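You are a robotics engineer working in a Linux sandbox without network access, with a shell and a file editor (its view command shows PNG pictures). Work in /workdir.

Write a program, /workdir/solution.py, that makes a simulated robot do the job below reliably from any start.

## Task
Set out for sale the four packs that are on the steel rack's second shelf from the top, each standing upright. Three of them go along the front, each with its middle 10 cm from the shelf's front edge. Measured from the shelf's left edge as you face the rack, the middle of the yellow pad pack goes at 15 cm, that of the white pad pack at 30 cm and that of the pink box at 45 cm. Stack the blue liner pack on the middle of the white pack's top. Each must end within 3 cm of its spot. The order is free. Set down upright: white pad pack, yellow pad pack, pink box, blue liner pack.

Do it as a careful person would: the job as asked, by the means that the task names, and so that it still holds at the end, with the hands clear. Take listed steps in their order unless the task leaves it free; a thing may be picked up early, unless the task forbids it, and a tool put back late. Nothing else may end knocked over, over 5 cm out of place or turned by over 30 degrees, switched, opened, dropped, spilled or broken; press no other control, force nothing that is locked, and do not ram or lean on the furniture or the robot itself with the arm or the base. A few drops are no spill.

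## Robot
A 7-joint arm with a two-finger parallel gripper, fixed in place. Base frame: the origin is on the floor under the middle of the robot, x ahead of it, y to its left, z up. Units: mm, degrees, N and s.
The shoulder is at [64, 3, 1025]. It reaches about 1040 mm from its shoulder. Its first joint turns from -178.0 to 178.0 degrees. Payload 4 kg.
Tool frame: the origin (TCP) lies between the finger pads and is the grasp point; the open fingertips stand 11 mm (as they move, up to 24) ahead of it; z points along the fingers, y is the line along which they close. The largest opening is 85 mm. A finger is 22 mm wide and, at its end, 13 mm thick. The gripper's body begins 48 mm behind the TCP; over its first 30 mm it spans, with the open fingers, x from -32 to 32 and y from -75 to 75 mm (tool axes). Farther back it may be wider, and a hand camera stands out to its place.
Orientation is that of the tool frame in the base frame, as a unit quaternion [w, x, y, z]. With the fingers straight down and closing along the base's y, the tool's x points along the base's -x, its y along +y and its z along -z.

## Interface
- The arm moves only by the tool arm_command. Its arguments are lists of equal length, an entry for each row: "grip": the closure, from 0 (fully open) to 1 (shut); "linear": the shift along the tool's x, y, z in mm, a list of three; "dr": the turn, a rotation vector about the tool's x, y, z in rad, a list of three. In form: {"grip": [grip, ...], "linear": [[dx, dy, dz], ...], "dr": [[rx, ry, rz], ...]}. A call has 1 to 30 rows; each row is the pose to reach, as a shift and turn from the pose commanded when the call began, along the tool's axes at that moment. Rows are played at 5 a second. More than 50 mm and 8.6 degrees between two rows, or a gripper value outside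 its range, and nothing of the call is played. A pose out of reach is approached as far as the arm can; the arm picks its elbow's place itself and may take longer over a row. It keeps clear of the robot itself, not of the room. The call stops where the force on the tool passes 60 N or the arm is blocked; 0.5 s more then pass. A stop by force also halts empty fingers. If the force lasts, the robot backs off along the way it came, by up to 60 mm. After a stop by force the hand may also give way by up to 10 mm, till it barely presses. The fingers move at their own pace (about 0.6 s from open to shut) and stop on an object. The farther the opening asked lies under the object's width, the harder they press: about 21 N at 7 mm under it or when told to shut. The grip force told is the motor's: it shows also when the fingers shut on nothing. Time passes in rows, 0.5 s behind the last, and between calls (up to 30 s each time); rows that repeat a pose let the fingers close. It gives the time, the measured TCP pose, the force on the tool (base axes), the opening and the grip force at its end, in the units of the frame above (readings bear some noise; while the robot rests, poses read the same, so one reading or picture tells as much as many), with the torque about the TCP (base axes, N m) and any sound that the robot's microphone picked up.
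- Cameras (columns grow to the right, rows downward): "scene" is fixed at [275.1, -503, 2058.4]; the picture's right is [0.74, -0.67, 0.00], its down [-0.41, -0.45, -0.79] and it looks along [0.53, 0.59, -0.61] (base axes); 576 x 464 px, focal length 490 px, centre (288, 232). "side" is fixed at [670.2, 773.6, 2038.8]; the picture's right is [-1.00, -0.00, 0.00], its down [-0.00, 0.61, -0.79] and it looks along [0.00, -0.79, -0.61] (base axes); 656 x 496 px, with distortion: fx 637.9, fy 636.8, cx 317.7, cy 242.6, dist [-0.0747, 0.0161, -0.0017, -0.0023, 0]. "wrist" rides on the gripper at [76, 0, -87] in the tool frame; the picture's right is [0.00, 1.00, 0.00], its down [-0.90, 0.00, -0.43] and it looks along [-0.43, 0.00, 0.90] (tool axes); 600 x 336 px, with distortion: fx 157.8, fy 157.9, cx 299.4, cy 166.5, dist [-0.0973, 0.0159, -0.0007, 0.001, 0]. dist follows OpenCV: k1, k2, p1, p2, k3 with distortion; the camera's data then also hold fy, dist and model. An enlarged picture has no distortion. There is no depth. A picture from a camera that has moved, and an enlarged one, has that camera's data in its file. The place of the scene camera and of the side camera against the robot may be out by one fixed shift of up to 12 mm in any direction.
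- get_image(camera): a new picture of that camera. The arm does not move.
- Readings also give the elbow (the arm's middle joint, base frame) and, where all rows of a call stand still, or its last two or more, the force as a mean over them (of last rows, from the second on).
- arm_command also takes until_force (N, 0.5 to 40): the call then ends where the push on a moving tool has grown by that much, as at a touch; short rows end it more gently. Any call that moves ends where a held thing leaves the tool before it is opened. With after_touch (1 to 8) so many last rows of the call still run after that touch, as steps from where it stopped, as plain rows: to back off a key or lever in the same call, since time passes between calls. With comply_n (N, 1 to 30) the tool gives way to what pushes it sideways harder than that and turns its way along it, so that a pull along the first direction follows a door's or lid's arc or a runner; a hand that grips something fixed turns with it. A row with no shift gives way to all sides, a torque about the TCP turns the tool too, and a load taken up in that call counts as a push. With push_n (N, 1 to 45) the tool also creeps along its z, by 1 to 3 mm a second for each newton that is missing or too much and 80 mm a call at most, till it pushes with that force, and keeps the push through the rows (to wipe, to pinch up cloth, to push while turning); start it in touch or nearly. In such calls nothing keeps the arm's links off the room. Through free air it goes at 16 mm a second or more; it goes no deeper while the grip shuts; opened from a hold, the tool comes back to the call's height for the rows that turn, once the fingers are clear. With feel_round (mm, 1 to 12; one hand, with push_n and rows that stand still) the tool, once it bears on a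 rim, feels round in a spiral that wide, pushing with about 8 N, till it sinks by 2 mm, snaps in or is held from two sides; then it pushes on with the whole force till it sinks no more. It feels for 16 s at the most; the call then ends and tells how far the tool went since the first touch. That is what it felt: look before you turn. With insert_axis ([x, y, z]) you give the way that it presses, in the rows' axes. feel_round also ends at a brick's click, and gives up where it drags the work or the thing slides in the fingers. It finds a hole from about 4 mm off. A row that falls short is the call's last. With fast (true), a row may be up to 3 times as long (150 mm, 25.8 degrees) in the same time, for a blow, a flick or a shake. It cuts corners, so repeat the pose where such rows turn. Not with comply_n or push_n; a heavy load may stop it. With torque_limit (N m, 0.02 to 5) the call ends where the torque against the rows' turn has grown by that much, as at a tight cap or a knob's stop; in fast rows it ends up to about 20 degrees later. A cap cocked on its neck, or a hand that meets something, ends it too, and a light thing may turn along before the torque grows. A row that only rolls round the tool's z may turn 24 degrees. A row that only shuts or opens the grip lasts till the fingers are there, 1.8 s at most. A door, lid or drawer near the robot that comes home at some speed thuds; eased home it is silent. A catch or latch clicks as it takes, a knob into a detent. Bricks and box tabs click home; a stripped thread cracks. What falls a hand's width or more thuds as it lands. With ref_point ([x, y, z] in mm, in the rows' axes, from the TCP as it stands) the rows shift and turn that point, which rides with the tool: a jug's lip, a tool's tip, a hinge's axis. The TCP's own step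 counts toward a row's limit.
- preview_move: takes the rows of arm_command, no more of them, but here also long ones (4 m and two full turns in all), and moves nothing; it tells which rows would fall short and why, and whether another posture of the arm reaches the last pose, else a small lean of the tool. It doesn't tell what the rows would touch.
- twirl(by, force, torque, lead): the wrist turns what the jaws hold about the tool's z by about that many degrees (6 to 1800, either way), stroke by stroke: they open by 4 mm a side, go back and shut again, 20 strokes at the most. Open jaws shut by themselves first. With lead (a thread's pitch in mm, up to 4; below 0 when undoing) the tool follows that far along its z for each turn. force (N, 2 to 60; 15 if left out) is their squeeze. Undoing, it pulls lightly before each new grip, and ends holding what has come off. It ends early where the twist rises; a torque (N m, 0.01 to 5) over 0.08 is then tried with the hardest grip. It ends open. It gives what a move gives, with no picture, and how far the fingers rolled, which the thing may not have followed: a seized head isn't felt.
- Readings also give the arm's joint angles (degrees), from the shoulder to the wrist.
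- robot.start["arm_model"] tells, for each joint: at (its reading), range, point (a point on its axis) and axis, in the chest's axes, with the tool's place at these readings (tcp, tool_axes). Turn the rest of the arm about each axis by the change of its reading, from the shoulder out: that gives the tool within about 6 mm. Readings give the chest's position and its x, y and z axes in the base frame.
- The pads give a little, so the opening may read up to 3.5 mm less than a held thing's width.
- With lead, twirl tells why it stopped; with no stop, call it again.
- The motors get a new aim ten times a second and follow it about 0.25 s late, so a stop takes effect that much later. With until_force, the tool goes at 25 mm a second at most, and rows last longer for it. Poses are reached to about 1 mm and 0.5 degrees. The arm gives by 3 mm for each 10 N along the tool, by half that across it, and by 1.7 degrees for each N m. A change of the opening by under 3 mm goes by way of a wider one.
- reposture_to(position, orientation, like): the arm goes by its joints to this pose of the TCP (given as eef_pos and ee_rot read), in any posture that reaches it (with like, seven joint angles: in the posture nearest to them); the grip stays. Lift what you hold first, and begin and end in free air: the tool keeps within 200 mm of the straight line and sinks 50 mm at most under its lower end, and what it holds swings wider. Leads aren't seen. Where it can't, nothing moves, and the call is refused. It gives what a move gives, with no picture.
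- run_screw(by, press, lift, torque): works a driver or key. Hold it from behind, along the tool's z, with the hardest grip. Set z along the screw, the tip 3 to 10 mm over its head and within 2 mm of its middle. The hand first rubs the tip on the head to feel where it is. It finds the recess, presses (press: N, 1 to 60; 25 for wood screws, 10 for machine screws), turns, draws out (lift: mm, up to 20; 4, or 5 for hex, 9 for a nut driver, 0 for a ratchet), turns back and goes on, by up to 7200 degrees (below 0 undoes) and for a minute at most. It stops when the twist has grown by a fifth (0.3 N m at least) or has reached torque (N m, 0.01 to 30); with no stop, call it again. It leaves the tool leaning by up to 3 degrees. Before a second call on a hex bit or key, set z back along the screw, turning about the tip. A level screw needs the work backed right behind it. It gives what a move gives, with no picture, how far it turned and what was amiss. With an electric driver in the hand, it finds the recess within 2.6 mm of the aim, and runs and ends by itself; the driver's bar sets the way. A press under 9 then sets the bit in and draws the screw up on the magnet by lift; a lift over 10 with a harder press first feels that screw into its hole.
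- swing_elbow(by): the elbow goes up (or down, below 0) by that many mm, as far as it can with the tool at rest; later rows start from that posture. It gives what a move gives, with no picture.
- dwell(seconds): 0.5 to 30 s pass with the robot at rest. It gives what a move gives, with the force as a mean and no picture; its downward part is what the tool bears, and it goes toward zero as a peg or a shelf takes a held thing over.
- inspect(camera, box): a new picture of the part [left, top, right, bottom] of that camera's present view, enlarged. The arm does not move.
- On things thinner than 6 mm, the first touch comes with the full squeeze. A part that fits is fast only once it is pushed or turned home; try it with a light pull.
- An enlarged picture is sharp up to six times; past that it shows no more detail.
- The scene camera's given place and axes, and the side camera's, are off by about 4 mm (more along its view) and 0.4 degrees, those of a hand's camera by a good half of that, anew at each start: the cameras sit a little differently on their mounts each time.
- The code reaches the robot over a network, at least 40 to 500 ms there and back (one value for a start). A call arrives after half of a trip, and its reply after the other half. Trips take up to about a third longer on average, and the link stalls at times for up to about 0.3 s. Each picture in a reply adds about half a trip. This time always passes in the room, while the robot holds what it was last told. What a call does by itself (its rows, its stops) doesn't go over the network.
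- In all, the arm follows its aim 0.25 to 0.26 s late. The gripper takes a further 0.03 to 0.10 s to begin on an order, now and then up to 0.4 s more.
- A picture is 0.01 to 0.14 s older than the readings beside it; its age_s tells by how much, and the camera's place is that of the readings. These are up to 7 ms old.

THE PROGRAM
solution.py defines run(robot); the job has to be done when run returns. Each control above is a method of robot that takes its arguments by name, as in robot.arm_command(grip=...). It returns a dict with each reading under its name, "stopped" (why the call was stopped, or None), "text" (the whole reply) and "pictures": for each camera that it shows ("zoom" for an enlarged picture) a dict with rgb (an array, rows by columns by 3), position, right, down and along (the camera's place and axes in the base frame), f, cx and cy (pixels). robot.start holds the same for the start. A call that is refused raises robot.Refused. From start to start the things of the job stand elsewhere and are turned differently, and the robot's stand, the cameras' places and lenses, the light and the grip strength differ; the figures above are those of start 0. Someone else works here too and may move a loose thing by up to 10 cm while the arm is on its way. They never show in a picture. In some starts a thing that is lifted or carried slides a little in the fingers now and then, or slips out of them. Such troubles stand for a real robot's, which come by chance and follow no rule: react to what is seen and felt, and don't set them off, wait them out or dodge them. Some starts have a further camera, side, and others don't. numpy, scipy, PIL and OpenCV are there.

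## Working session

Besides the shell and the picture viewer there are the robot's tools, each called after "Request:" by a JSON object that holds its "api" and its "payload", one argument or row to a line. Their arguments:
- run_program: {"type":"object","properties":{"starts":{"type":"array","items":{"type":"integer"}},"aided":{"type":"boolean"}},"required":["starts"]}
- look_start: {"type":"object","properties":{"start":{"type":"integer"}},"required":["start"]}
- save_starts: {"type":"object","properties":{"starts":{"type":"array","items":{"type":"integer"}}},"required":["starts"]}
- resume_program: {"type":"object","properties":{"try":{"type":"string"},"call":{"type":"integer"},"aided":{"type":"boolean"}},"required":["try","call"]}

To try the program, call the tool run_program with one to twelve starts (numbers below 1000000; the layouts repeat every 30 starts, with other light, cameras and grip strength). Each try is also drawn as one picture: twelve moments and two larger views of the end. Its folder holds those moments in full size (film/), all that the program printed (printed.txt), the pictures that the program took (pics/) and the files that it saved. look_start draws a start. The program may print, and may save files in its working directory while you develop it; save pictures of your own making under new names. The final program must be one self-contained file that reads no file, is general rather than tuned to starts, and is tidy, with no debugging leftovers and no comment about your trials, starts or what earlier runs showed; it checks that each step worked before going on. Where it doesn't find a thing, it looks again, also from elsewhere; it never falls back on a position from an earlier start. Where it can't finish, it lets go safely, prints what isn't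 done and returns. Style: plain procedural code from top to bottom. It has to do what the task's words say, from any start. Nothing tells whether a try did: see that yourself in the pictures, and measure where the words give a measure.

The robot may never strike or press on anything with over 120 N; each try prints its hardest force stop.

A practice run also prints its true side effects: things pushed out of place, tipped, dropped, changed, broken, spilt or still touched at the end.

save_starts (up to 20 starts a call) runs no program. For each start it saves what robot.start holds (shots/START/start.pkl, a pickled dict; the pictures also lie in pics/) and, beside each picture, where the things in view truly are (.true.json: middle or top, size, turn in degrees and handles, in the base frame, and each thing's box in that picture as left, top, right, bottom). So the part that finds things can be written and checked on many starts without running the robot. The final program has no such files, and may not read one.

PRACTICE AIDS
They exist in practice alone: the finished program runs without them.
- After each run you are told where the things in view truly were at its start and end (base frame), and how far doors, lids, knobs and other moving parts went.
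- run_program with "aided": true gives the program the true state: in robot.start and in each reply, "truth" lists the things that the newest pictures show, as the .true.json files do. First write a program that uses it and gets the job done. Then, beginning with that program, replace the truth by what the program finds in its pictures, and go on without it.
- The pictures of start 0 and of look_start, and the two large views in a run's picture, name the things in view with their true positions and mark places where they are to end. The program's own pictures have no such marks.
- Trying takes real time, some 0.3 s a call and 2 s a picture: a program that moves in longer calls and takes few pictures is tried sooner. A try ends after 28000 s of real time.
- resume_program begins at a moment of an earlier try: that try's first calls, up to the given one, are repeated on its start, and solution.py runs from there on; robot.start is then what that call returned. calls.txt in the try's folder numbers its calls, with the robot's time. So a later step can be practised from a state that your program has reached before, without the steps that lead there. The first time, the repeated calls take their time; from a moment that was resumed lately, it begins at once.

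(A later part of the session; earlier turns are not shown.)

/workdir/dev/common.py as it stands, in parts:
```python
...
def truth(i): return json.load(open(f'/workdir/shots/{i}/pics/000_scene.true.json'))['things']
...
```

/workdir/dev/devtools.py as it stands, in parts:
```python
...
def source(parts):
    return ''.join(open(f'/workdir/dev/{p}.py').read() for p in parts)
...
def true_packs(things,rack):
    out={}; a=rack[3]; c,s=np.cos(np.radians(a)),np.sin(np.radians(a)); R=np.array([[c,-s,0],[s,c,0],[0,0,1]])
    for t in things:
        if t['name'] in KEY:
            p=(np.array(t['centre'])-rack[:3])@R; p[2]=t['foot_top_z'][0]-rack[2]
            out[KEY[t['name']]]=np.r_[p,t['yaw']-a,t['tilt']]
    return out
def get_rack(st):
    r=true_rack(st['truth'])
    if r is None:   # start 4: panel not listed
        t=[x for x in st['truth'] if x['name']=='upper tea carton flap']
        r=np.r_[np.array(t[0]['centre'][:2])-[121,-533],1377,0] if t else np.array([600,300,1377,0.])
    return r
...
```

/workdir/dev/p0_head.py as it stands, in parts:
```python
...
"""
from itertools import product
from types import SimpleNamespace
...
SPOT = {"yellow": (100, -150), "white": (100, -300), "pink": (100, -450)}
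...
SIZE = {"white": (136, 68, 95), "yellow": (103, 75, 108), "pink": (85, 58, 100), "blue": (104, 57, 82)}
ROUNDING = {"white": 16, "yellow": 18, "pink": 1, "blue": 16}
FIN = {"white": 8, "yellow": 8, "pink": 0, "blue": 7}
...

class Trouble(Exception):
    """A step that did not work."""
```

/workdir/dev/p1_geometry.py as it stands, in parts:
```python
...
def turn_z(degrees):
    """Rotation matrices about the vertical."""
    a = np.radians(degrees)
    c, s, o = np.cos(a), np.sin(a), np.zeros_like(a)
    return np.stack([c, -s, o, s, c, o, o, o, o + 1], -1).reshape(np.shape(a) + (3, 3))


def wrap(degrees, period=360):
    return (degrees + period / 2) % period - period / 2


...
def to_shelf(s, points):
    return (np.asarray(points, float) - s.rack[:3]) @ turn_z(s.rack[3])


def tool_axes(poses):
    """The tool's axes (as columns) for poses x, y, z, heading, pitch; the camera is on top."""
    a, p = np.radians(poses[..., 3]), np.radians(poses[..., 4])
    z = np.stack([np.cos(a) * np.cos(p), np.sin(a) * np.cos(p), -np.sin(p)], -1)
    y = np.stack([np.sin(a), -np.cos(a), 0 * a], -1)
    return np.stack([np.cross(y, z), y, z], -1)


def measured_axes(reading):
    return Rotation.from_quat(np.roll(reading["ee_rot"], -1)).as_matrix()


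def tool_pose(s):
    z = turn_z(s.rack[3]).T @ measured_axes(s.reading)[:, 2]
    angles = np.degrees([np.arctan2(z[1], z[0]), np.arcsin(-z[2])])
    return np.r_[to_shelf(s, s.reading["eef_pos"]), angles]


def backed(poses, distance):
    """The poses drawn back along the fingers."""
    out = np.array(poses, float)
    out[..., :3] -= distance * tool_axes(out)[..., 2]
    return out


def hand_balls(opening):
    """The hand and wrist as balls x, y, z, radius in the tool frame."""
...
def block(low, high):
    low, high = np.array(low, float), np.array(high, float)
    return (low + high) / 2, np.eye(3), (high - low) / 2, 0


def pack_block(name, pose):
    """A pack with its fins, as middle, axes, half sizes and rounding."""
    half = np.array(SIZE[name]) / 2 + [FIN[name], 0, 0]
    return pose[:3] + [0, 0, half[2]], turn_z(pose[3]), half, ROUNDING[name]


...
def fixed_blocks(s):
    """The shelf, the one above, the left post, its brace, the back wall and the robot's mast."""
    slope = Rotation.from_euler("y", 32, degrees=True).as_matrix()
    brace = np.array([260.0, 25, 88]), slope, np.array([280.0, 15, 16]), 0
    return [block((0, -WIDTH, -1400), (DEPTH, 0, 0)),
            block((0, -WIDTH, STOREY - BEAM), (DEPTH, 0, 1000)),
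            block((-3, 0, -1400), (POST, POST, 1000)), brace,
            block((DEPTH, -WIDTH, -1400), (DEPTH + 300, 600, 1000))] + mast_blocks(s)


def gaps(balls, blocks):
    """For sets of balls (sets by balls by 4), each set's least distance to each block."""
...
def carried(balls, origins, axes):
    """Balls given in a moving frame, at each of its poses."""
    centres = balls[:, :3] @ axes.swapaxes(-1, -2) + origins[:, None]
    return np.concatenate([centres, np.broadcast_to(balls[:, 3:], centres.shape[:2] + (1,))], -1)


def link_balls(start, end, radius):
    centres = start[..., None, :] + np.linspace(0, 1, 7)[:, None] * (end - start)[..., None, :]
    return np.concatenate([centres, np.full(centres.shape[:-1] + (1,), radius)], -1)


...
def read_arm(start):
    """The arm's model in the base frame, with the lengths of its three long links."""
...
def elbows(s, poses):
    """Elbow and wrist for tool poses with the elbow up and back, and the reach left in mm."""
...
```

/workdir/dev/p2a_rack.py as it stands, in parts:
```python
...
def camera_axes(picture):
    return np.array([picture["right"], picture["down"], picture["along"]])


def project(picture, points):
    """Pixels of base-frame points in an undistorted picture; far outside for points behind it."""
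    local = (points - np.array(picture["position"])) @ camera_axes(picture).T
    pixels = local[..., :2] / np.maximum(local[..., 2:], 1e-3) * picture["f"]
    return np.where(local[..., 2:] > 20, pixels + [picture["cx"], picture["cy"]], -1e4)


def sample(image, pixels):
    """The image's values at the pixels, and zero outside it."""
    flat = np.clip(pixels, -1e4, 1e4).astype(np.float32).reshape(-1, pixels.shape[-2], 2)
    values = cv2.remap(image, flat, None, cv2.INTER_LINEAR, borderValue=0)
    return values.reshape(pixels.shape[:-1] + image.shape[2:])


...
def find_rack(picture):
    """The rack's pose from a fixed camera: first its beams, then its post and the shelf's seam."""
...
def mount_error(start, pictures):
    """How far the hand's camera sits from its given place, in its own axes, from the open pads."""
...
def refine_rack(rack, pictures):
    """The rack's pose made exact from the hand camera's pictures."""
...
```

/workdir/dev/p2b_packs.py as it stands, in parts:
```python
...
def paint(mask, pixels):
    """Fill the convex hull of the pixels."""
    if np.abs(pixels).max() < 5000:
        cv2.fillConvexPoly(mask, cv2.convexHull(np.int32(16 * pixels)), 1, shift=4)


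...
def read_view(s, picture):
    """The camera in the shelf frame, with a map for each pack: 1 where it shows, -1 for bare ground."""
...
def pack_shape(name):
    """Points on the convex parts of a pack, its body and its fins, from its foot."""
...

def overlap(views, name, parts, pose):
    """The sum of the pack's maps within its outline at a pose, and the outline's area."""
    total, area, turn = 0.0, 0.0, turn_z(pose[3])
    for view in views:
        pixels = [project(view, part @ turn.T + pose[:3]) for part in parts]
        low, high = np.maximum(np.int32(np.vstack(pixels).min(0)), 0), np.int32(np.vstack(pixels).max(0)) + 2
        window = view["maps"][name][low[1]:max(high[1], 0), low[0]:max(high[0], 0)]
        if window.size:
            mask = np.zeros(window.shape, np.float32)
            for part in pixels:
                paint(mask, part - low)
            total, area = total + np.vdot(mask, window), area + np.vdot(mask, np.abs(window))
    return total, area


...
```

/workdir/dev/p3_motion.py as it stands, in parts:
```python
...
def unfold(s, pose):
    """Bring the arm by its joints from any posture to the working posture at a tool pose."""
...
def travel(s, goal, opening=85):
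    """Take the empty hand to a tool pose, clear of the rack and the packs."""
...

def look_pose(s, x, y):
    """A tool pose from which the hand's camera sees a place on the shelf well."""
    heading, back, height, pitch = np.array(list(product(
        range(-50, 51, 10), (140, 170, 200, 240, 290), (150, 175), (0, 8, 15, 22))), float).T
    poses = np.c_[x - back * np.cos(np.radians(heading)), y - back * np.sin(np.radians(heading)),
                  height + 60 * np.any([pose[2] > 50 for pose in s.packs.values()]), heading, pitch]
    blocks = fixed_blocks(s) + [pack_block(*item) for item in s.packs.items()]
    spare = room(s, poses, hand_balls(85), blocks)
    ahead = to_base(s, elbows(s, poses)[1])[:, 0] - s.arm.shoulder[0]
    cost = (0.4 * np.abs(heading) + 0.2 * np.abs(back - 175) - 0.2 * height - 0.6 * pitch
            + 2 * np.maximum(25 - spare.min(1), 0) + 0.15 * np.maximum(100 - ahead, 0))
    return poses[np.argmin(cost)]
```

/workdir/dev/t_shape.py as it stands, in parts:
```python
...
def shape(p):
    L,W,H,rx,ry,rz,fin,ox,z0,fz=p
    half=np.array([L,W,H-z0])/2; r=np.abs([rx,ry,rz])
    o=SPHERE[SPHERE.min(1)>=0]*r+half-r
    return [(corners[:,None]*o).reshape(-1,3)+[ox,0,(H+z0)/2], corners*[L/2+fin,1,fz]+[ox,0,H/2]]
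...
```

View /workdir/pics/mont.png

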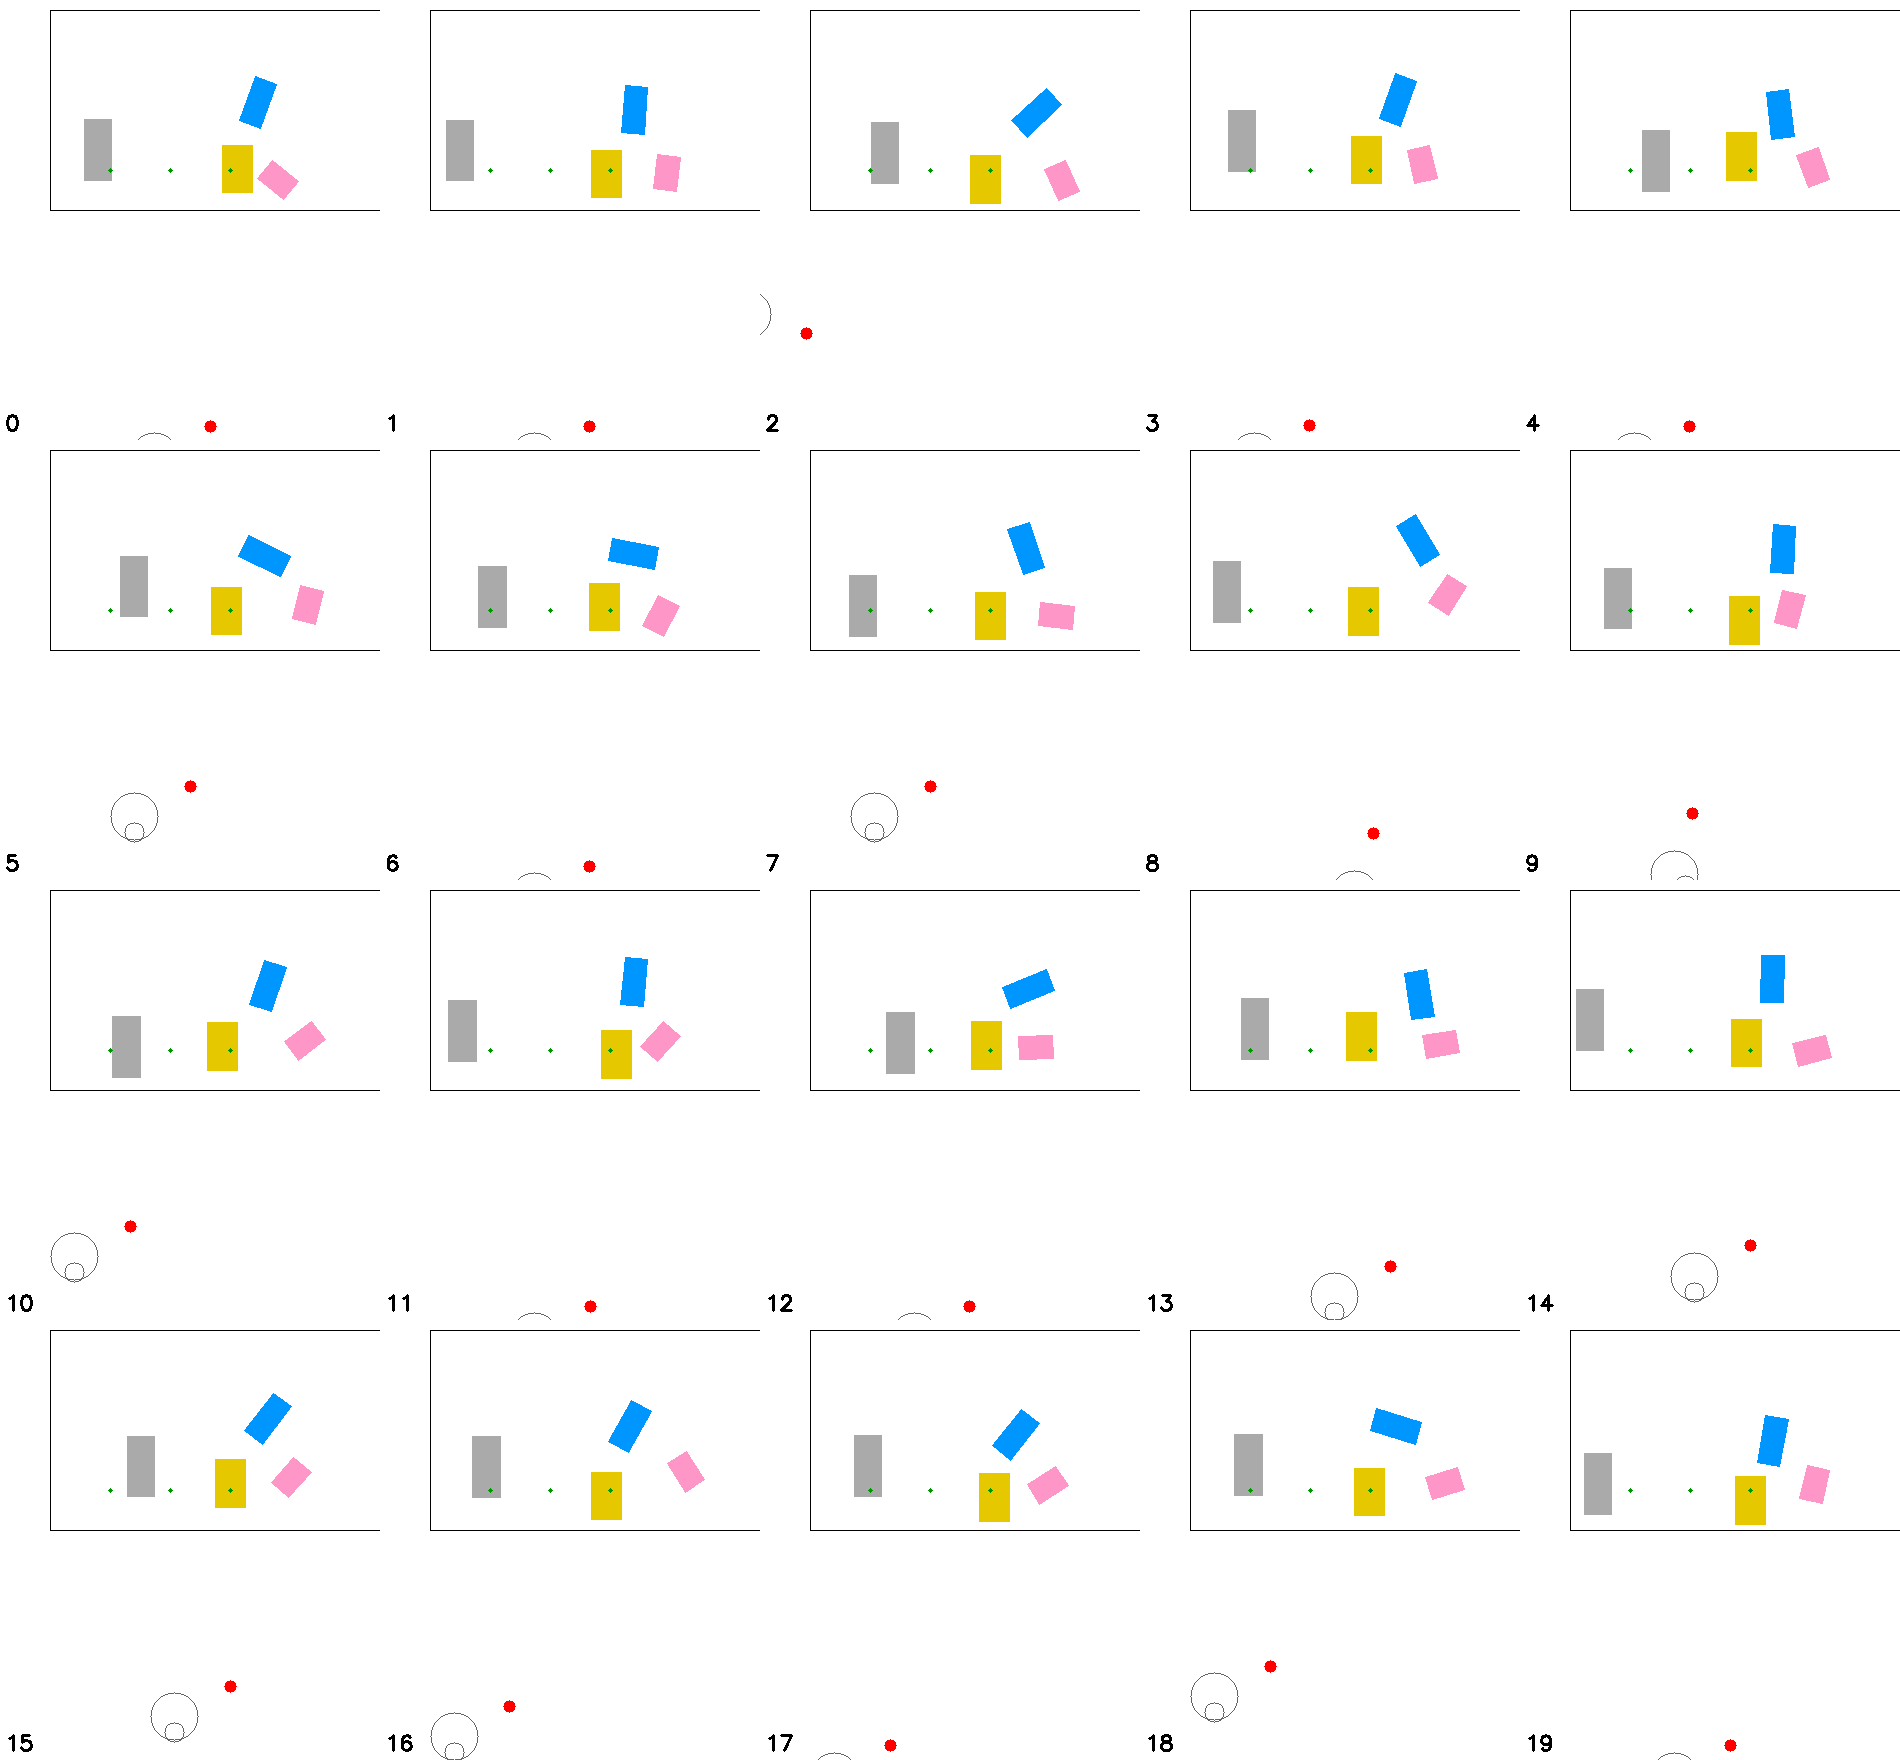

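```bash
cd /workdir; cat > dev/p4_plan.py <<'E'


# ---------------------------------------------------------------- planning

def grasp_places(name):
    """The deepest grasp on a pack's near end for each pitch, as x, z and pitch from its foot."""
    length, _, height = SIZE[name]
    hand, grasps = hand_balls(85), []
    for pitch in (8, 15, 22, 30, 40):
        lowest = gaps(carried(hand, np.zeros((1, 3)), tool_axes(np.array([[0, 0, 0, 0, pitch]]))),
                      [block((-500, -500, -500), (500, 500, 0))])[0, 0]
        z = max(13 - lowest, 0.6 * height)
        poses = np.array([[x, 0, z, 0, pitch] for x in np.arange(0, -length / 2, -1)])
        gap = gaps(carried(hand, poses[:, :3], tool_axes(poses)), [pack_block(name, np.zeros(4))])[:, 0]
        if z < height - 17:
            grasps.append(poses[np.argmax(gap > (4 if FIN[name] else 9)), ::2])
    return np.array(grasps)


def pack_balls(name):
    """A pack's sides as balls, from its foot."""
    length, width, height = SIZE[name]
    radius = 12 + ROUNDING[name] / 4
    along = np.linspace(-1, 1, 5) * (length / 2 + FIN[name] - radius + 2)
    across = np.array([-1, 1]) * (width / 2 - radius + 2)
    return np.array(list(product(along, across, (radius, height / 2, height - radius), [radius])))


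def between(ways, count):
    """Evenly spread poses on each leg of some ways."""
    share = np.linspace(0, 1, count, endpoint=False)[:, None]
    legs = ways[:, :-1, None] * (1 - share) + ways[:, 1:, None] * share
    return np.concatenate([legs.reshape(len(ways), -1, ways.shape[-1]), ways[:, -1:]], 1)


def swept(s, poses, opening):
    """The balls of hand and forearm along each row of tool poses, and the least reach left."""
    flat = poses.reshape(-1, 5)
    elbow, wrist, reach = elbows(s, flat)
    balls = [carried(hand_balls(opening), flat[:, :3], tool_axes(flat)), link_balls(elbow, wrist, 50)]
    return np.concatenate(balls, 1).reshape(len(poses), -1, 4), reach.reshape(len(poses), -1).min(1)


def price(gap, least):
    """A small cost for passing close, and a large one for coming nearer than the least gap."""
    return 0.03 * (least + 20 - gap).clip(0, 20) ** 2 + np.where(gap < least, BLOCKED + 5 * (least - gap), 0)


def pack_prices(moves, name, pose):
    return price(gaps(moves.balls, [pack_block(name, pose)])[:, 0], 4)


def transfers(s, name, start, end, headings):
    """The ways to carry a pack low over the shelf from a pose to a place, with their costs."""
    skew = {"yellow": [0], "white": [0, -5, 5]}.get(name, [0, -10, 10])
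    facing = [h for h in start[3] + np.array([-180, 0, 180]) if abs(h) < 105]
    x, z, pitch, picked, skew, put = np.array(
        [(*grasp, *rest) for grasp in s.grasps[name] for rest in product(facing, skew, headings)]).T
    offsets = np.c_[x, 0 * x, z][..., None]
    pick = np.c_[start[:3] + (turn_z(picked) @ offsets)[..., 0], picked + skew, pitch]
    place = np.c_[end[:3] + (turn_z(put) @ offsets)[..., 0], put, pitch]

    # Between two levels the pack goes up or down right beside the pack that bears it.
    lift, rise = np.array([0, 0, LIFT, 0, 0]), end[2] - start[2]
    middle = [pick + k * (place - pick) for k in (1 / 3, 2 / 3)]
    if abs(rise) > 30:
        high = (place if rise > 0 else pick) + [0, 115 * np.sign((start[1] - end[1]) * rise + 1e-6), 0, 0, 0]
        middle = [high - [0, 0, abs(rise), 0, 0], high][::int(np.sign(rise))]
    carry = np.stack([pick, *middle, place], 1) + lift
    ends = np.stack([backed(pick, STAND_OFF), pick, place, backed(place, STAND_OFF)], 1)

    held = between(carry, 4 if abs(rise) > 30 else 3)
    open_hand, reach = swept(s, np.concatenate([between(ends[:, :2], 2), between(ends[:, 2:], 2)], 1), 85)
    shut_hand, more = swept(s, held, SIZE[name][1])
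    turns = turn_z(held[..., 3])
    feet = held[..., :3] - (turns @ offsets[:, None])[..., 0]
    load = carried(pack_balls(name), feet.reshape(-1, 3), turns.reshape(-1, 3, 3)).reshape(len(x), -1, 4)
    balls = np.float32(np.concatenate([open_hand, shut_hand, load], 1))
    cost = (60 + 0.03 * np.linalg.norm(end[:2] - start[:2]) + 1.5 * np.abs(skew) + 0.3 * np.abs(pitch - 24)
            + 0.6 * np.abs(put - headings[0]) + price(np.minimum(reach, more), 0)
            + price(gaps(balls, fixed_blocks(s)), 8).sum(1))
    return SimpleNamespace(name=name, kind="carry", balls=balls, cost=cost,
                           ways=np.concatenate([ends[:, :2], carry, ends[:, 2:]], 1),
                           ends=np.c_[np.tile(end[:3], (len(x), 1)), put])


def pushes(s, name, start):
    """The ways to turn or shift a pack with the shut fingertips, with their costs."""
    length, width, _ = SIZE[name]
    near_end = length / 2 - 0.5 * ROUNDING[name] - 13
    spots = [(i * near_end, j * width / 2, 0, -j) for i in (-1, 1) for j in (-1, 1)]
    spots += [(i * length / 2, 0, -i, 0) for i in (-1, 1)]
    ways, tracks = [], []
    for (x, y, nx, ny), travel_by in product(spots, (20, 35, 50)):
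        spin = np.degrees((x * ny - y * nx) / (0.42 * np.hypot(length, width)) ** 2)
        track = [start]
        for _ in range(4):
            shift = turn_z(track[-1][3] + spin * travel_by / 8) @ [nx, ny, 0]
            track.append(track[-1] + np.r_[shift, spin] * travel_by / 4)
        track = np.array(track)
        touch, normal = track[:, :3] + turn_z(track[:, 3]) @ [x, y, 0], turn_z(track[:, 3]) @ [nx, ny, 0]
        touch = np.vstack([touch[0] - 30 * normal[0], touch, touch[-1] - 30 * normal[-1]])
        heading = np.degrees(np.arctan2(normal[2, 1], normal[2, 0]))
        for slant, (pitch, z) in product((0, -15, 15, -30, 30), ((16, 43), (22, 35), (30, 27))):
            if abs(heading + slant) < 80:
                tips = np.c_[touch + [0, 0, z], np.full((len(touch), 2), (heading + slant, pitch))]
                ways.append(np.c_[backed(tips, 24 + 6 * np.tan(np.radians(pitch)) + 0.12 * abs(slant)),
                                  np.full(len(tips), 0.5 * abs(slant) + z)])
                tracks.append(track)
    ways, tracks = np.array(ways), np.array(tracks)
    hand, reach = swept(s, ways[..., :5], 0)
    load = carried(pack_balls(name), tracks[:, 1:, :3].reshape(-1, 3), turn_z(tracks[:, 1:, 3].ravel()))
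    load = load.reshape(len(ways), -1, 4) + [0, 0, LIFT, 0]
    balls = np.float32(np.concatenate([hand, load], 1))
    cost = (70 + 100 * (name in ("white", "yellow")) + ways[:, 0, 5] + price(reach, 0)
            + price(gaps(balls, fixed_blocks(s)), 8).sum(1) + price(tracks[:, -1, 0] - 60, 0))
    return SimpleNamespace(name=name, kind="push", balls=balls, cost=cost, ways=ways[..., :5], ends=tracks[:, -1])


def goal_of(packs, name):
    if name != "blue":
        return np.array([*SPOT[name], 0, 0], float)
    white = packs["white"] if in_place(packs, "white") else goal_of(packs, "white")
    return white + [0, 0, SIZE["white"][2], 0]


def in_place(packs, name, tolerance=16):
    if name == "blue" and not in_place(packs, "white", tolerance):
        return False
    return np.linalg.norm((packs[name] - goal_of(packs, name))[:3]) < tolerance


def finishing(s, packs, name):
    """A pack's ways to its spot, with what the others add as they stand and on their spots."""
    goal = goal_of(packs, name)
    moves = transfers(s, name, packs[name], goal, goal[3] + np.array([0, -10, 10] if name == "blue" else [0, -20, 20]))
    moves.others = {other: [pack_prices(moves, other, pose) for pose in (packs[other], goal_of(packs, other))]
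                    for other in packs if other != name}
    return moves


def outlook(finishes):
    """The cost of taking the packs to their spots in the best order."""
    totals = []
    for order in permutations(finishes):
        if "white" in order and "blue" in order[:order.index("white")]:
            continue
        totals.append(sum((finishes[name].cost + sum(prices[other in order[:k]] for other, prices
                                                     in finishes[name].others.items())).min()
                          for k, name in enumerate(order)))
    return min(totals)


def with_moved(finishes, name, pose):
    """The other packs' ways to their spots, once a pack stands at a pose."""
    return {other: SimpleNamespace(**{**vars(moves), "others": {
        **moves.others, name: [pack_prices(moves, name, pose), moves.others[name][1]]}})
        for other, moves in finishes.items() if other != name}


def choices(packs, moves):
    """The cheapest clear move for each distinct outcome."""
    cost = moves.cost + sum(pack_prices(moves, *item) for item in packs.items() if item[0] != moves.name)
    best = {}
    for k in np.argsort(cost)[:np.sum(cost < BLOCKED)]:
        best.setdefault(tuple(moves.ends[k]), SimpleNamespace(
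            name=moves.name, kind=moves.kind, cost=cost[k], way=moves.ways[k], end=moves.ends[k]))
    return list(best.values())


def next_step(s):
    """The best next move: a pack to its spot, or one that is parked or pushed to make way."""
    packs = s.packs
    finishes = {name: finishing(s, packs, name) for name in packs if not in_place(packs, name)}
    loose = [name for name in packs if name != "white" or packs["blue"][2] < 30]
    options = []
    for name in finishes:
        if name in loose and (name != "blue" or in_place(packs, "white")):
            for step in choices(packs, finishes[name])[:1]:
                options.append((step.cost + outlook(with_moved(finishes, name, step.end)), step))

    def consider(step, rest):
        after = {**packs, step.name: step.end}
        rest = {**rest, step.name: finishing(s, after, step.name)}
        options.append((step.cost + outlook(rest) + 100 * s.helped[step.name] ** 2, step))

    if outlook(finishes) > BLOCKED:
        for name in loose:
            for step in choices(packs, pushes(s, name, packs[name])) if packs[name][2] < 30 else []:
                consider(step, with_moved(finishes, name, step.end))
        parks = [(name, np.array([x, y, 0.0, 0])) for name in loose for x in (90, 190, 290) for y in range(-100, -860, -40)]
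        parks = [(outlook(with_moved(finishes, *park)), *park) for park in parks]
        for least, name, end in sorted(parks, key=lambda park: park[0]):
            if options and least + 150 > min(total for total, _ in options):
                break
            for step in choices(packs, transfers(s, name, packs[name], end, [0, -25, 25])):
                consider(step, with_moved(finishes, name, step.end))
    return min(options, key=lambda option: option[0])[1] if options else None
E
python3 - <<'E'
p='/workdir/dev/p0_head.py'
t=open(p).read()
t=t.replace("from itertools import product","from itertools import permutations, product")
t=t.replace('''

class Trouble''','''
LIFT = 16  # how high packs are carried
STAND_OFF = 75  # how far back the hand waits before a grasp
BLOCKED = 400  # the cost from which a move counts as blocked


class Trouble''')
open(p,'w').write(t)
p='/workdir/dev/p1_geometry.py'
t=open(p).read()
t=t.replace('''    slope = Rotation.from_euler("y", 32, degrees=True).as_matrix()
    brace = np.array([260.0, 25, 88]), slope, np.array([280.0, 15, 16]), 0''','''    slope = Rotation.from_euler("y", 33, degrees=True).as_matrix()
    brace = np.array([200.0, 22, 98]), slope, np.array([200.0, 18, 18]), 0''')
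open(p,'w').write(t)
E
cat > dev/t_plan.py <<'E'
import sys; sys.path.insert(0,'/workdir/dev')
from devtools import *
from common import load,truth
exec(source(['p0_head','p1_geometry','p4_plan']))
np.set_printoptions(precision=0,suppress=True,linewidth=190)
G={n:grasp_places(n) for n in SIZE}
if len(sys.argv)<2: print(G)
for i in ([int(a) for a in sys.argv[1:]] or range(20)):
    st=load(i); tr=truth(i); rack=get_rack(dict(truth=tr)); P={k:v[:4].copy() for k,v in true_packs(tr,rack).items()}
    P['white'][0]-=6
    for p in P.values(): p[3]=wrap(p[3],180)
    s=SimpleNamespace(rack=rack,arm=read_arm(st),packs=P,grasps=G,helped=dict.fromkeys(SIZE,0))
    out=[];t0=time.time()
    for k in range(14):
        if all(in_place(P,n) for n in P): break
        step=next_step(s)
        if step is None: out.append('STUCK'); break
        P[step.name]=step.end
        done=in_place(P,step.name); s.helped[step.name]+=not done
        out.append(f"{step.name[0]}{'' if done else ':'+step.kind+str(step.end[[0,1,3]])}({step.cost:.0f},p{step.way[0,4]:.0f})")
    print(i,round(time.time()-t0),' '.join(out),flush=True)
E
timeout 570 python3 dev/t_plan.py
```

```text
{'white': array([[-34.,  61.,   8.],
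       [-37.,  57.,  15.],
       [-38.,  57.,  22.],
       [-38.,  57.,  30.],
       [-40.,  57.,  40.]]), 'yellow': array([[-19.,  65.,   8.],
       [-22.,  65.,  15.],
       [-24.,  65.,  22.],
       [-26.,  65.,  30.],
       [-27.,  65.,  40.]]), 'pink': array([[ -7.,  61.,   8.],
       [-11.,  60.,  15.],
       [-16.,  60.,  22.],
       [-20.,  60.,  30.],
       [-25.,  60.,  40.]]), 'blue': array([[-14.,  61.,   8.],
       [-16.,  49.,  15.],
       [-18.,  49.,  22.],
       [-19.,  49.,  30.],
       [-18.,  49.,  40.]])}
0 16 p:carry[  90. -620.    0.](90,p8) w:carry[ 290. -300.    0.](75,p15) y(74,p22) w(73,p15) b(81,p15) p(70,p22)
1 22 p:carry[  90. -660.    0.](67,p22) w:push[178. -75.   0.](209,p30) w:carry[ 290. -300.    0.](98,p8) y(74,p22) w(73,p15) b(79,p15) p(71,p22)
2 29 w:carry[ 290. -300.    0.](71,p22) y(76,p15) p:push[  76. -680.  -20.](118,p22) b:carry[ 290. -460.    0.](79,p8) w(71,p22) b(85,p8) p(96,p8)
3 12 w:carry[ 290. -300.    0.](73,p15) p:carry[  90. -620.    0.](68,p15) y(74,p22) w(73,p15) b(82,p8) p(70,p22)
4 13 w:carry[ 290. -300.    0.](76,p15) p:carry[  90. -660.    0.](77,p8) y(73,p22) w(73,p15) b(85,p8) p(73,p15)
5 21 w:carry[ 290. -300.    0.](94,p40) p:carry[ 190. -780.    0.](72,p15) y(93,p8) b:push[ 269. -570.   28.](101,p30) w(79,p30) b(87,p15) p(77,p15)
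6 139 w:carry[ 290. -300.    0.](75,p15) p:carry[  90. -820.    0.](88,p8) y(74,p22) b:push[ 283. -533.   43.](125,p16) w(73,p15) y:carry[  90. -100.    0.](67,p22) y(67,p22) p:carry[  90. -820.    0.](71,p8) w(65,p22) w(65,p22) w(65,p22) w(65,p22) w(65,p22) w(65,p22)
7 28 w:push[ 98. -99.  23.](225,p30) y:carry[ 290. -180.    0.](79,p30) p:carry[  90. -740.    0.](82,p8) w(74,p15) y(86,p30) b(76,p22) p(74,p22)
8 12 w:carry[ 290. -300.    0.](79,p22) p:carry[ 190. -780.    0.](71,p15) y(73,p22) w(71,p22) b(84,p8) p(77,p15)
9 21 w:carry[ 290. -300.    0.](72,p22) y(74,p22) p:carry[  90. -660.    0.](68,p22) w(71,p22) b(75,p22) p(71,p22)
10 8 w:carry[ 290. -300.    0.](73,p30) y(78,p30) w(71,p22) b(85,p22) p(71,p22)
11 18 w:carry[ 290. -300.    0.](93,p15) y(74,p22) p:carry[  90. -660.    0.](68,p22) w(73,p15) b(80,p15) p(71,p22)
12 129 p:push[ 139. -555.  -57.](109,p30) w:carry[ 290. -300.    0.](75,p15) y(74,p22) p:carry[  90. -580.    0.](73,p8) w(73,p15) y:carry[  90. -100.    0.](67,p22) y(67,p22) w(65,p22) w(65,p22) w(65,p22) w(65,p22) w(65,p22) w(65,p22) w(65,p22)
13 26 w:carry[ 290. -300.    0.](74,p22) y(75,p22) p:carry[  90. -740.    0.](93,p15) w(83,p22) b(76,p22) p(74,p22)
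```

```bash
cd /workdir; cat > dev/p5_run.py <<'E'


# ---------------------------------------------------------------- looking

def photograph(s, box):
    picture = s.robot.inspect(camera="wrist", box=box)["pictures"]["zoom"]
    return dict(picture, position=picture["position"] + s.mount_error @ camera_axes(picture))


def see(s, focus=None, box=NEAR_VIEW):
    """Update the packs from a picture; those that are not where they should be come into doubt."""
    view = read_view(s, photograph(s, box))
    for name in SIZE:
        pose = max((locate(view, name, level) for level in LEVELS[name]), key=lambda fit: fit[1])[0]
        match, share = agreement(view, name, pose)
        near = np.linalg.norm(pose[:3] - view["position"]) < 420
        if match > 0.6 and (share > 0.5 and name == focus or share > 0.85 and name != "white") and near:
            s.packs[name] = pose
            s.doubt.discard(name)
            continue
        known = agreement(view, name, s.packs[name]) if name in s.packs else (0, 1)
        if name == focus or known[0] < 0.3 and known[1] > 0.4:
            s.doubt.add(name)
            if match > 0.4 and share > 0.2:
                s.packs[name] = pose


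def clear_doubts(s):
    """Look at each doubtful pack from close by, and from elsewhere if that does not settle it."""
    for attempt in range(16):
        if not s.doubt:
            return
        name = min(s.doubt, key=list(SIZE).index)
        s.looks[name] += 1
        if name in s.packs and s.looks[name] % 4:
            travel(s, look_pose(s, *s.packs[name][:2] - [30, 0], (0, 0, 30, -30)[s.looks[name] % 4]))
            see(s, name)
        else:
            travel(s, look_pose(s, 80, s.random.uniform(-750, -200)))
            see(s, box=WIDE_VIEW)
        s.looks[name] *= name in s.doubt
    raise Trouble("not found standing upright: " + ", ".join(sorted(s.doubt)))


def get_ready(robot):
    """Find the rack, bring the hand before the shelf, and measure the rack and the hand's camera."""
    start, wrist = robot.start, robot.start["pictures"]["wrist"]
    s = SimpleNamespace(robot=robot, reading=start, arm=read_arm(start), random=np.random.default_rng(0),
                        aim=(np.array(start["eef_pos"]), measured_axes(start)), grip=0, mount_error=np.zeros(3),
                        packs={}, doubt=set(SIZE), looks=dict.fromkeys(SIZE, 0), helped=dict.fromkeys(SIZE, 0),
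                        grasps={name: grasp_places(name) for name in SIZE})
    s.rack = find_rack(start["pictures"]["scene"])[0]
    unfold(s, look_pose(s, 20, -450))
    pictures = []
    for y in (-450, -250):
        travel(s, look_pose(s, 70, y))
        pictures += [photograph(s, box) for box in (WIDE_VIEW, [150, 60, 450, 225])]
    s.mount_error = mount_error(start, pictures[1::2])
    for picture in pictures:
        picture["position"] = picture["position"] + s.mount_error @ camera_axes(picture)
    s.rack = refine_rack(s.rack, pictures)[0]
    place = wrist["position"] + s.mount_error @ camera_axes(wrist) - start["eef_pos"]
    s.camera = place @ measured_axes(start), camera_axes(wrist) @ measured_axes(start)
    return s


# ---------------------------------------------------------------- handling the packs

def open_to(s, width):
    s.grip = 1 - width / 85
    s.reading = s.robot.arm_command(grip=[s.grip] * 2, linear=[[0, 0, 0]] * 2, dr=[[0, 0, 0]] * 2)


def holds(s, name):
    return abs(s.reading["grip_width"] - SIZE[name][1]) < 7 and s.reading["grasp_force"] > 5


def approach(s, step):
    """Go to where the hand waits before a step, and look; the step made exact, or None."""
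    for _ in range(3):
        travel(s, step.way[0] if step.kind == "carry" else backed(step.way[0], 30))
        see(s, step.name)
        if s.doubt:
            return None
        start = s.packs[step.name]
        moves = pushes(s, step.name, start) if step.kind == "push" else transfers(s, step.name, start, step.end, step.end[3:])
        moves.cost = moves.cost + 0.5 * np.abs(moves.ways - step.way).max(1).sum(1)
        again = choices(s.packs, moves)
        if not again:
            return None
        shift, step = np.abs(again[0].way[0] - step.way[0]).max(), again[0]
        if shift < 12:
            return step
    return None


def set_down(s, place):
    """Lower the held pack till it stands."""
    if not move(s, place + [0, 0, 4, 0, 0], step=2, until_force=5):
        move(s, place - [0, 0, 10, 0, 0], step=1, until_force=3)


def carry(s, step):
    """Grasp a pack, carry it along the step's way, set it down and draw the hand back."""
    before, pick, *path, place, _ = step.way
    move(s, before, step=10)
    if move(s, pick, step=8, until_force=6):
        move(s, before, step=10)
        raise Trouble(f"the fingers met something at the {step.name} pack")
    open_to(s, SIZE[step.name][1] - 12)
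    stopped = move(s, path, step=15) if holds(s, step.name) else "the grasp missed"
    if holds(s, step.name):
        if stopped:
            leg = np.linalg.norm(between(np.array([path]), 10)[0] - tool_pose(s), axis=1).argmin() // 10
            move(s, path[leg::-1], step=10)
        set_down(s, pick if stopped else place)
    elif not stopped:
        stopped = "it slipped out"
    here = tool_pose(s)
    s.packs[step.name] = step.end if not stopped else np.r_[here[:2], 0, here[3]]
    open_to(s, 85)
    move(s, backed(here, STAND_OFF), step=10)
    if stopped:
        raise Trouble(f"the {step.name} pack did not arrive: {stopped}")


def push(s, step):
    """Turn or shift a pack with the shut fingertips."""
    open_to(s, 0)
    stopped = move(s, step.way[:-1], step=5, until_force=6)
    move(s, backed(tool_pose(s), 15) + (step.way[-1] - step.way[-2]), step=10)
    s.packs[step.name] = step.end
    travel(s, look_pose(s, *step.end[:2] - [30, 0]), opening=0)
    open_to(s, 85)
    if stopped:
        raise Trouble(f"the push on the {step.name} pack was stopped: {stopped}")


def run(robot):
    s = get_ready(robot)
    see(s, box=WIDE_VIEW)
    for _ in range(25):
        clear_doubts(s)
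        if all(in_place(s.packs, name) for name in SIZE):
            break
        step = next_step(s)
        if step is None:
            break
        try:
            step = approach(s, step)
            if step is None:
                continue
            s.helped[step.name] += not in_place({**s.packs, step.name: step.end}, step.name)
            (carry if step.kind == "carry" else push)(s, step)
        except Trouble as trouble:
            print(trouble)
        see(s, step.name)
    travel(s, look_pose(s, 20, -300))
E
python3 - <<'E'
p='/workdir/dev/p2b_packs.py'
t=open(p).read()
a=t.index("def overlap(")
t=t[:a]+'''def overlap(view, name, parts, pose):
    """The pack's map within its outline at a pose, and the whole outline's area."""
    pixels = [project(view, part @ turn_z(pose[3]).T + pose[:3]) for part in parts]
    low, high = np.int32(np.vstack(pixels).min(0)).clip(0), (np.int32(np.vstack(pixels).max(0)) + 2).clip(0)
    window = view["maps"][name][low[1]:high[1], low[0]:high[0]]
    mask = np.zeros(window.shape, np.float32)
    for part in pixels if window.size else []:
        paint(mask, part - low)
    return mask * window, cv2.contourArea(cv2.convexHull(np.float32(pixels[0])))


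def agreement(view, name, pose):
    """How well the seen part of a pack's outline matches (-1 to 1), and which share of it is seen."""
    values, area = overlap(view, name, pack_shape(name), pose)
    return values.sum() / (np.abs(values).sum() + 1), np.abs(values).sum() / (area + 1)


def fit_pack(view, name, guess):
    """The pose near a guess at which the pack's outline fits the view best, and its score."""
    parts, best = pack_shape(name), guess[[0, 1, 3]]
    for size in (10, 4):
        found = minimize(lambda p: -overlap(view, name, parts, np.insert(p, 2, guess[2]))[0].sum(), best,
                         method="Nelder-Mead", options=dict(
                             initial_simplex=best + size * np.vstack([np.eye(3), -np.ones(3) / 2]), xatol=0.3, fatol=5))
        best = found.x
    return np.array([best[0], best[1], guess[2], wrap(best[2], 180)]), -found.fun


def locate(view, name, level):
    """Search the whole shelf for a pack that stands at a level; its pose and its score."""
    x, y = (v.ravel() for v in np.meshgrid(np.arange(20, 480, 10), np.arange(-1000, 0, 10)))
    cloud = np.array(list(product((-28, -14, 0, 14, 28), (-24, 0, 24), (0.1, 0.37, 0.63, 0.9)))) * [1, 1, SIZE[name][2]]
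    points = np.c_[x, y, level + 0 * x][:, None] + cloud
    votes = sample(cv2.blur(view["maps"][name], (5, 5)), project(view, points)).sum(1)
    near = votes >= votes.max() - 0.1 * abs(votes.max())
    near &= np.hypot(x - x[votes.argmax()], y - y[votes.argmax()]) < 60
    fits = [fit_pack(view, name, np.array([x[near].mean(), y[near].mean(), level, heading]))
            for heading in (-60, -15, 30, 75)]
    return max(fits, key=lambda fit: fit[1])
'''
open(p,'w').write(t)
p='/workdir/dev/p0_head.py'
t=open(p).read()
t=t.replace('''
LIFT = 16''','''
WIDE_VIEW, NEAR_VIEW = [0, 0, 600, 336], [100, 15, 500, 239]  # parts of the hand camera's view
LEVELS = {"white": [0], "yellow": [0], "pink": [0], "blue": [0, SIZE["white"][2]]}
LIFT = 16''')
open(p,'w').write(t)
p='/workdir/dev/p3_motion.py'
t=open(p).read()
t=t.replace("def look_pose(s, x, y):","def look_pose(s, x, y, slant=0):").replace("0.4 * np.abs(heading) +","0.4 * np.abs(heading - slant) +")
open(p,'w').write(t)
p='/workdir/dev/p4_plan.py'
t=open(p).read()
t=t.replace('''        parks = [(outlook(with_moved(finishes, *park)), *park) for park in parks]''','''        parks = [(outlook(with_moved(finishes, name, end)), name, end) for name, end in parks
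                 if np.linalg.norm((end - packs[name])[:3]) > 30 and not in_place({**packs, name: end}, name)]''')
open(p,'w').write(t)
E
cat > dev/watch.py <<'E'
# practice wrapper: logs truth beside the vision; the program's logic does not use it
import pickle,zlib
from devtools import true_packs,get_rack
LOG=[];EV=open('events.txt','w');W=SimpleNamespace(truth={},rack=None,last={},n=0)
np.set_printoptions(precision=0,suppress=True,linewidth=200)
def ev(*a): print(*a,file=EV,flush=True)
def _tp(things):
    P=true_packs(things,W.rack)
    if 'white' in P:
        h=P['white'][3]; P['white'][:2]-=6*np.array([np.cos(np.radians(h)),np.sin(np.radians(h))])
    return P
_photo=photograph
def photograph(s,box):
    g=s.robot.inspect(camera='wrist',box=box); pic=g['pictures']['zoom']
    pic=dict(pic,position=pic['position']+s.mount_error@camera_axes(pic))
    if W.rack is None and 'truth' in s.robot.start: W.rack=get_rack(s.robot.start)
    W.truth=_tp(g['truth']) if g.get('truth') else {}
    W.pic=pic; W.n+=1
    return pic
_see=see
def see(s,focus=None,box=NEAR_VIEW):
    before={k:v.copy() for k,v in s.packs.items()}
    r=_see(s,focus,box)
    out=[]
    for n,t in W.truth.items():
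        if n in W.last and np.abs(W.last[n]-t).max()>2.5: out.append(f'[{n} now {t}]')
        W.last[n]=t
        if n in s.packs:
            d=s.packs[n]-t[:4]; d[3]=wrap(d[3],180)
            out.append(f"{n[0]}{d[[0,1,3]]}{'Z!' if abs(d[2])>20 else ''}{'' if n not in before or np.any(before[n]!=s.packs[n]) else 'k'}")
    if not W.truth: out=[f'{n[0]}{p}' for n,p in s.packs.items()]
    ev(f' see#{W.n} t={s.reading["clock"]:.0f}',focus,'at',tool_pose(s),'doubt',sorted(s.doubt),' '.join(out))
    pickle.dump(dict(pic=W.pic,truth=W.truth,rack=s.rack,camera=s.camera,focus=focus,before=before,tool=tool_pose(s)),open(f'see{W.n:03d}.pkl','wb'))
    return r
_carry=carry
def carry(s,step):
    ev('CARRY',step.name,s.packs[step.name],'->',step.end,'cost',round(step.cost),'pick',step.way[1]); print('carry',step.name[0],step.end[[0,1,3]],end='; ')
    return _carry(s,step)
_push=push
def push(s,step):
    ev('PUSH',step.name,s.packs[step.name],'->',step.end,'cost',round(step.cost),'from',step.way[1],'to',step.way[-2]); print('push',step.name[0],step.end[[0,1,3]],end='; ')
    return _push(s,step)
_move=move
def move(s,poses,step=30,**o):
    r=_move(s,poses,step,**o); g=s.reading; p=tool_pose(s)
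    if r or o or g['grip_width']<80:
        ev('   move',o,'at',p,'w',g['grip_width'],g['grasp_force'],'F',g['contact_force'],'q',np.array(g['joint angles']),'elb',to_shelf(s,g['elbow'])-elbows(s,p[None])[0][0],r,g.get('sound') or '')
    return r
E
cat > solution.py <<'E'
import sys; sys.path.insert(0,'/workdir/dev')
from devtools import source
exec(source(['p0_head','p1_geometry','p2a_rack','p2b_packs','p3_motion','p4_plan','p5_run','watch']))
E
python3 -c "
import os; os.chdir('/tmp'); exec(open('/workdir/solution.py').read())"
```

```text
(no output)
```

Request:
{"api": "run_program", "payload": {
  "starts": [10,3],
  "aided": true
}}

```text
start 10: the program ran to its end; ended at 278 s after 118 calls; force stops 0; side effects: none; picture: runs/008_start10/film.png
truly, at the start (base frame, mm): white pad pack middle [507.0, 9.0, 1424.0], turned 0.0 degrees; third shelf's left panel top [658.0, -155.0, 1377.0], turned -90.0 degrees; yellow pad pack middle [509.0, -230.0, 1431.0], turned 0.0 degrees; pink tampon box middle [523.0, -438.0, 1427.0], turned 127.0 degrees; blue liner pack middle [660.0, -345.0, 1418.0], turned -18.0 degrees; black night pad pack middle [645.0, -71.0, 933.0], turned -74.0 degrees; upper tea carton flap middle [521.0, -333.0, 929.0], turned to 41.9 degrees (shut 0.0, open 140.0); black night pad pack middle [664.0, -162.0, 938.0], turned -81.0 degrees; bagged cloth pack middle [662.0, -58.0, 912.0], turned -61.0 degrees; black night pad pack middle [695.0, -205.0, 941.0], turned -95.0 degrees; blue tissue multipack middle [654.0, -62.0, 861.0], turned -88.0 degrees; lower tea carton flap middle [521.0, -333.0, 821.0], turned to 86.0 degrees (shut 0.0, open 86.0)
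truly, at the end (base frame, mm): white pad pack middle [507.0, 9.0, 1424.0], turned 0.0 degrees; third shelf's left panel top [658.0, -155.0, 1377.0], turned -90.0 degrees; yellow pad pack middle [509.0, -230.0, 1431.0], turned 0.0 degrees; pink tampon box middle [523.0, -438.0, 1427.0], turned 127.0 degrees; blue liner pack middle [660.0, -345.0, 1418.0], turned -18.0 degrees
truly, parts that move: upper tea carton flap turns from 0 (shut) to 140 (open) degrees: 41.9 at the start, 41.9 to 41.9 on the way, 41.9 at the end; lower tea carton flap turns from 0 (shut) to 86 (open) degrees: 86 at the start, 86 to 86 on the way, 86 at the end

start 3: the program crashed; ended at 318 s after 169 calls; force stops 0; side effects: none; picture: runs/008_start3/film.png
truly, at the start (base frame, mm): white pad pack middle [772.0, 171.0, 1424.0], turned 0.0 degrees; third shelf's left panel top [858.0, -55.0, 1377.0], turned -90.0 degrees; yellow pad pack middle [725.0, -140.0, 1431.0], turned 0.0 degrees; pink tampon box middle [714.0, -281.0, 1427.0], turned 13.0 degrees; blue liner pack middle [875.0, -220.0, 1418.0], turned -20.0 degrees
truly, at the end (base frame, mm): white pad pack middle [769.0, 171.0, 1424.0]; third shelf's left panel top [858.0, -55.0, 1377.0], turned -90.0 degrees; yellow pad pack middle [725.0, -140.0, 1431.0], turned 0.0 degrees; pink tampon box middle [714.0, -281.0, 1427.0], turned 13.0 degrees; blue liner pack middle [875.0, -220.0, 1418.0], turned -20.0 degrees
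carry w [ 290. -300.    0.]; the white pack did not arrive: the grasp missed
Traceback (most recent call last):
  File "<string>", line 963, in run
  File "<string>", line 987, in see
  File "<string>", line 818, in see
  File "<string>", line 981, in photograph
  File "<string>", line 972, in _tp
  File "/workdir/dev/devtools.py", line 15, in true_packs
    p=(np.array(t['centre'])-rack[:3])@R; p[2]=t['foot_top_z'][0]-rack[2]
                                               ~^^^^^^^^^^^^^^
KeyError: 'foot_top_z'
```

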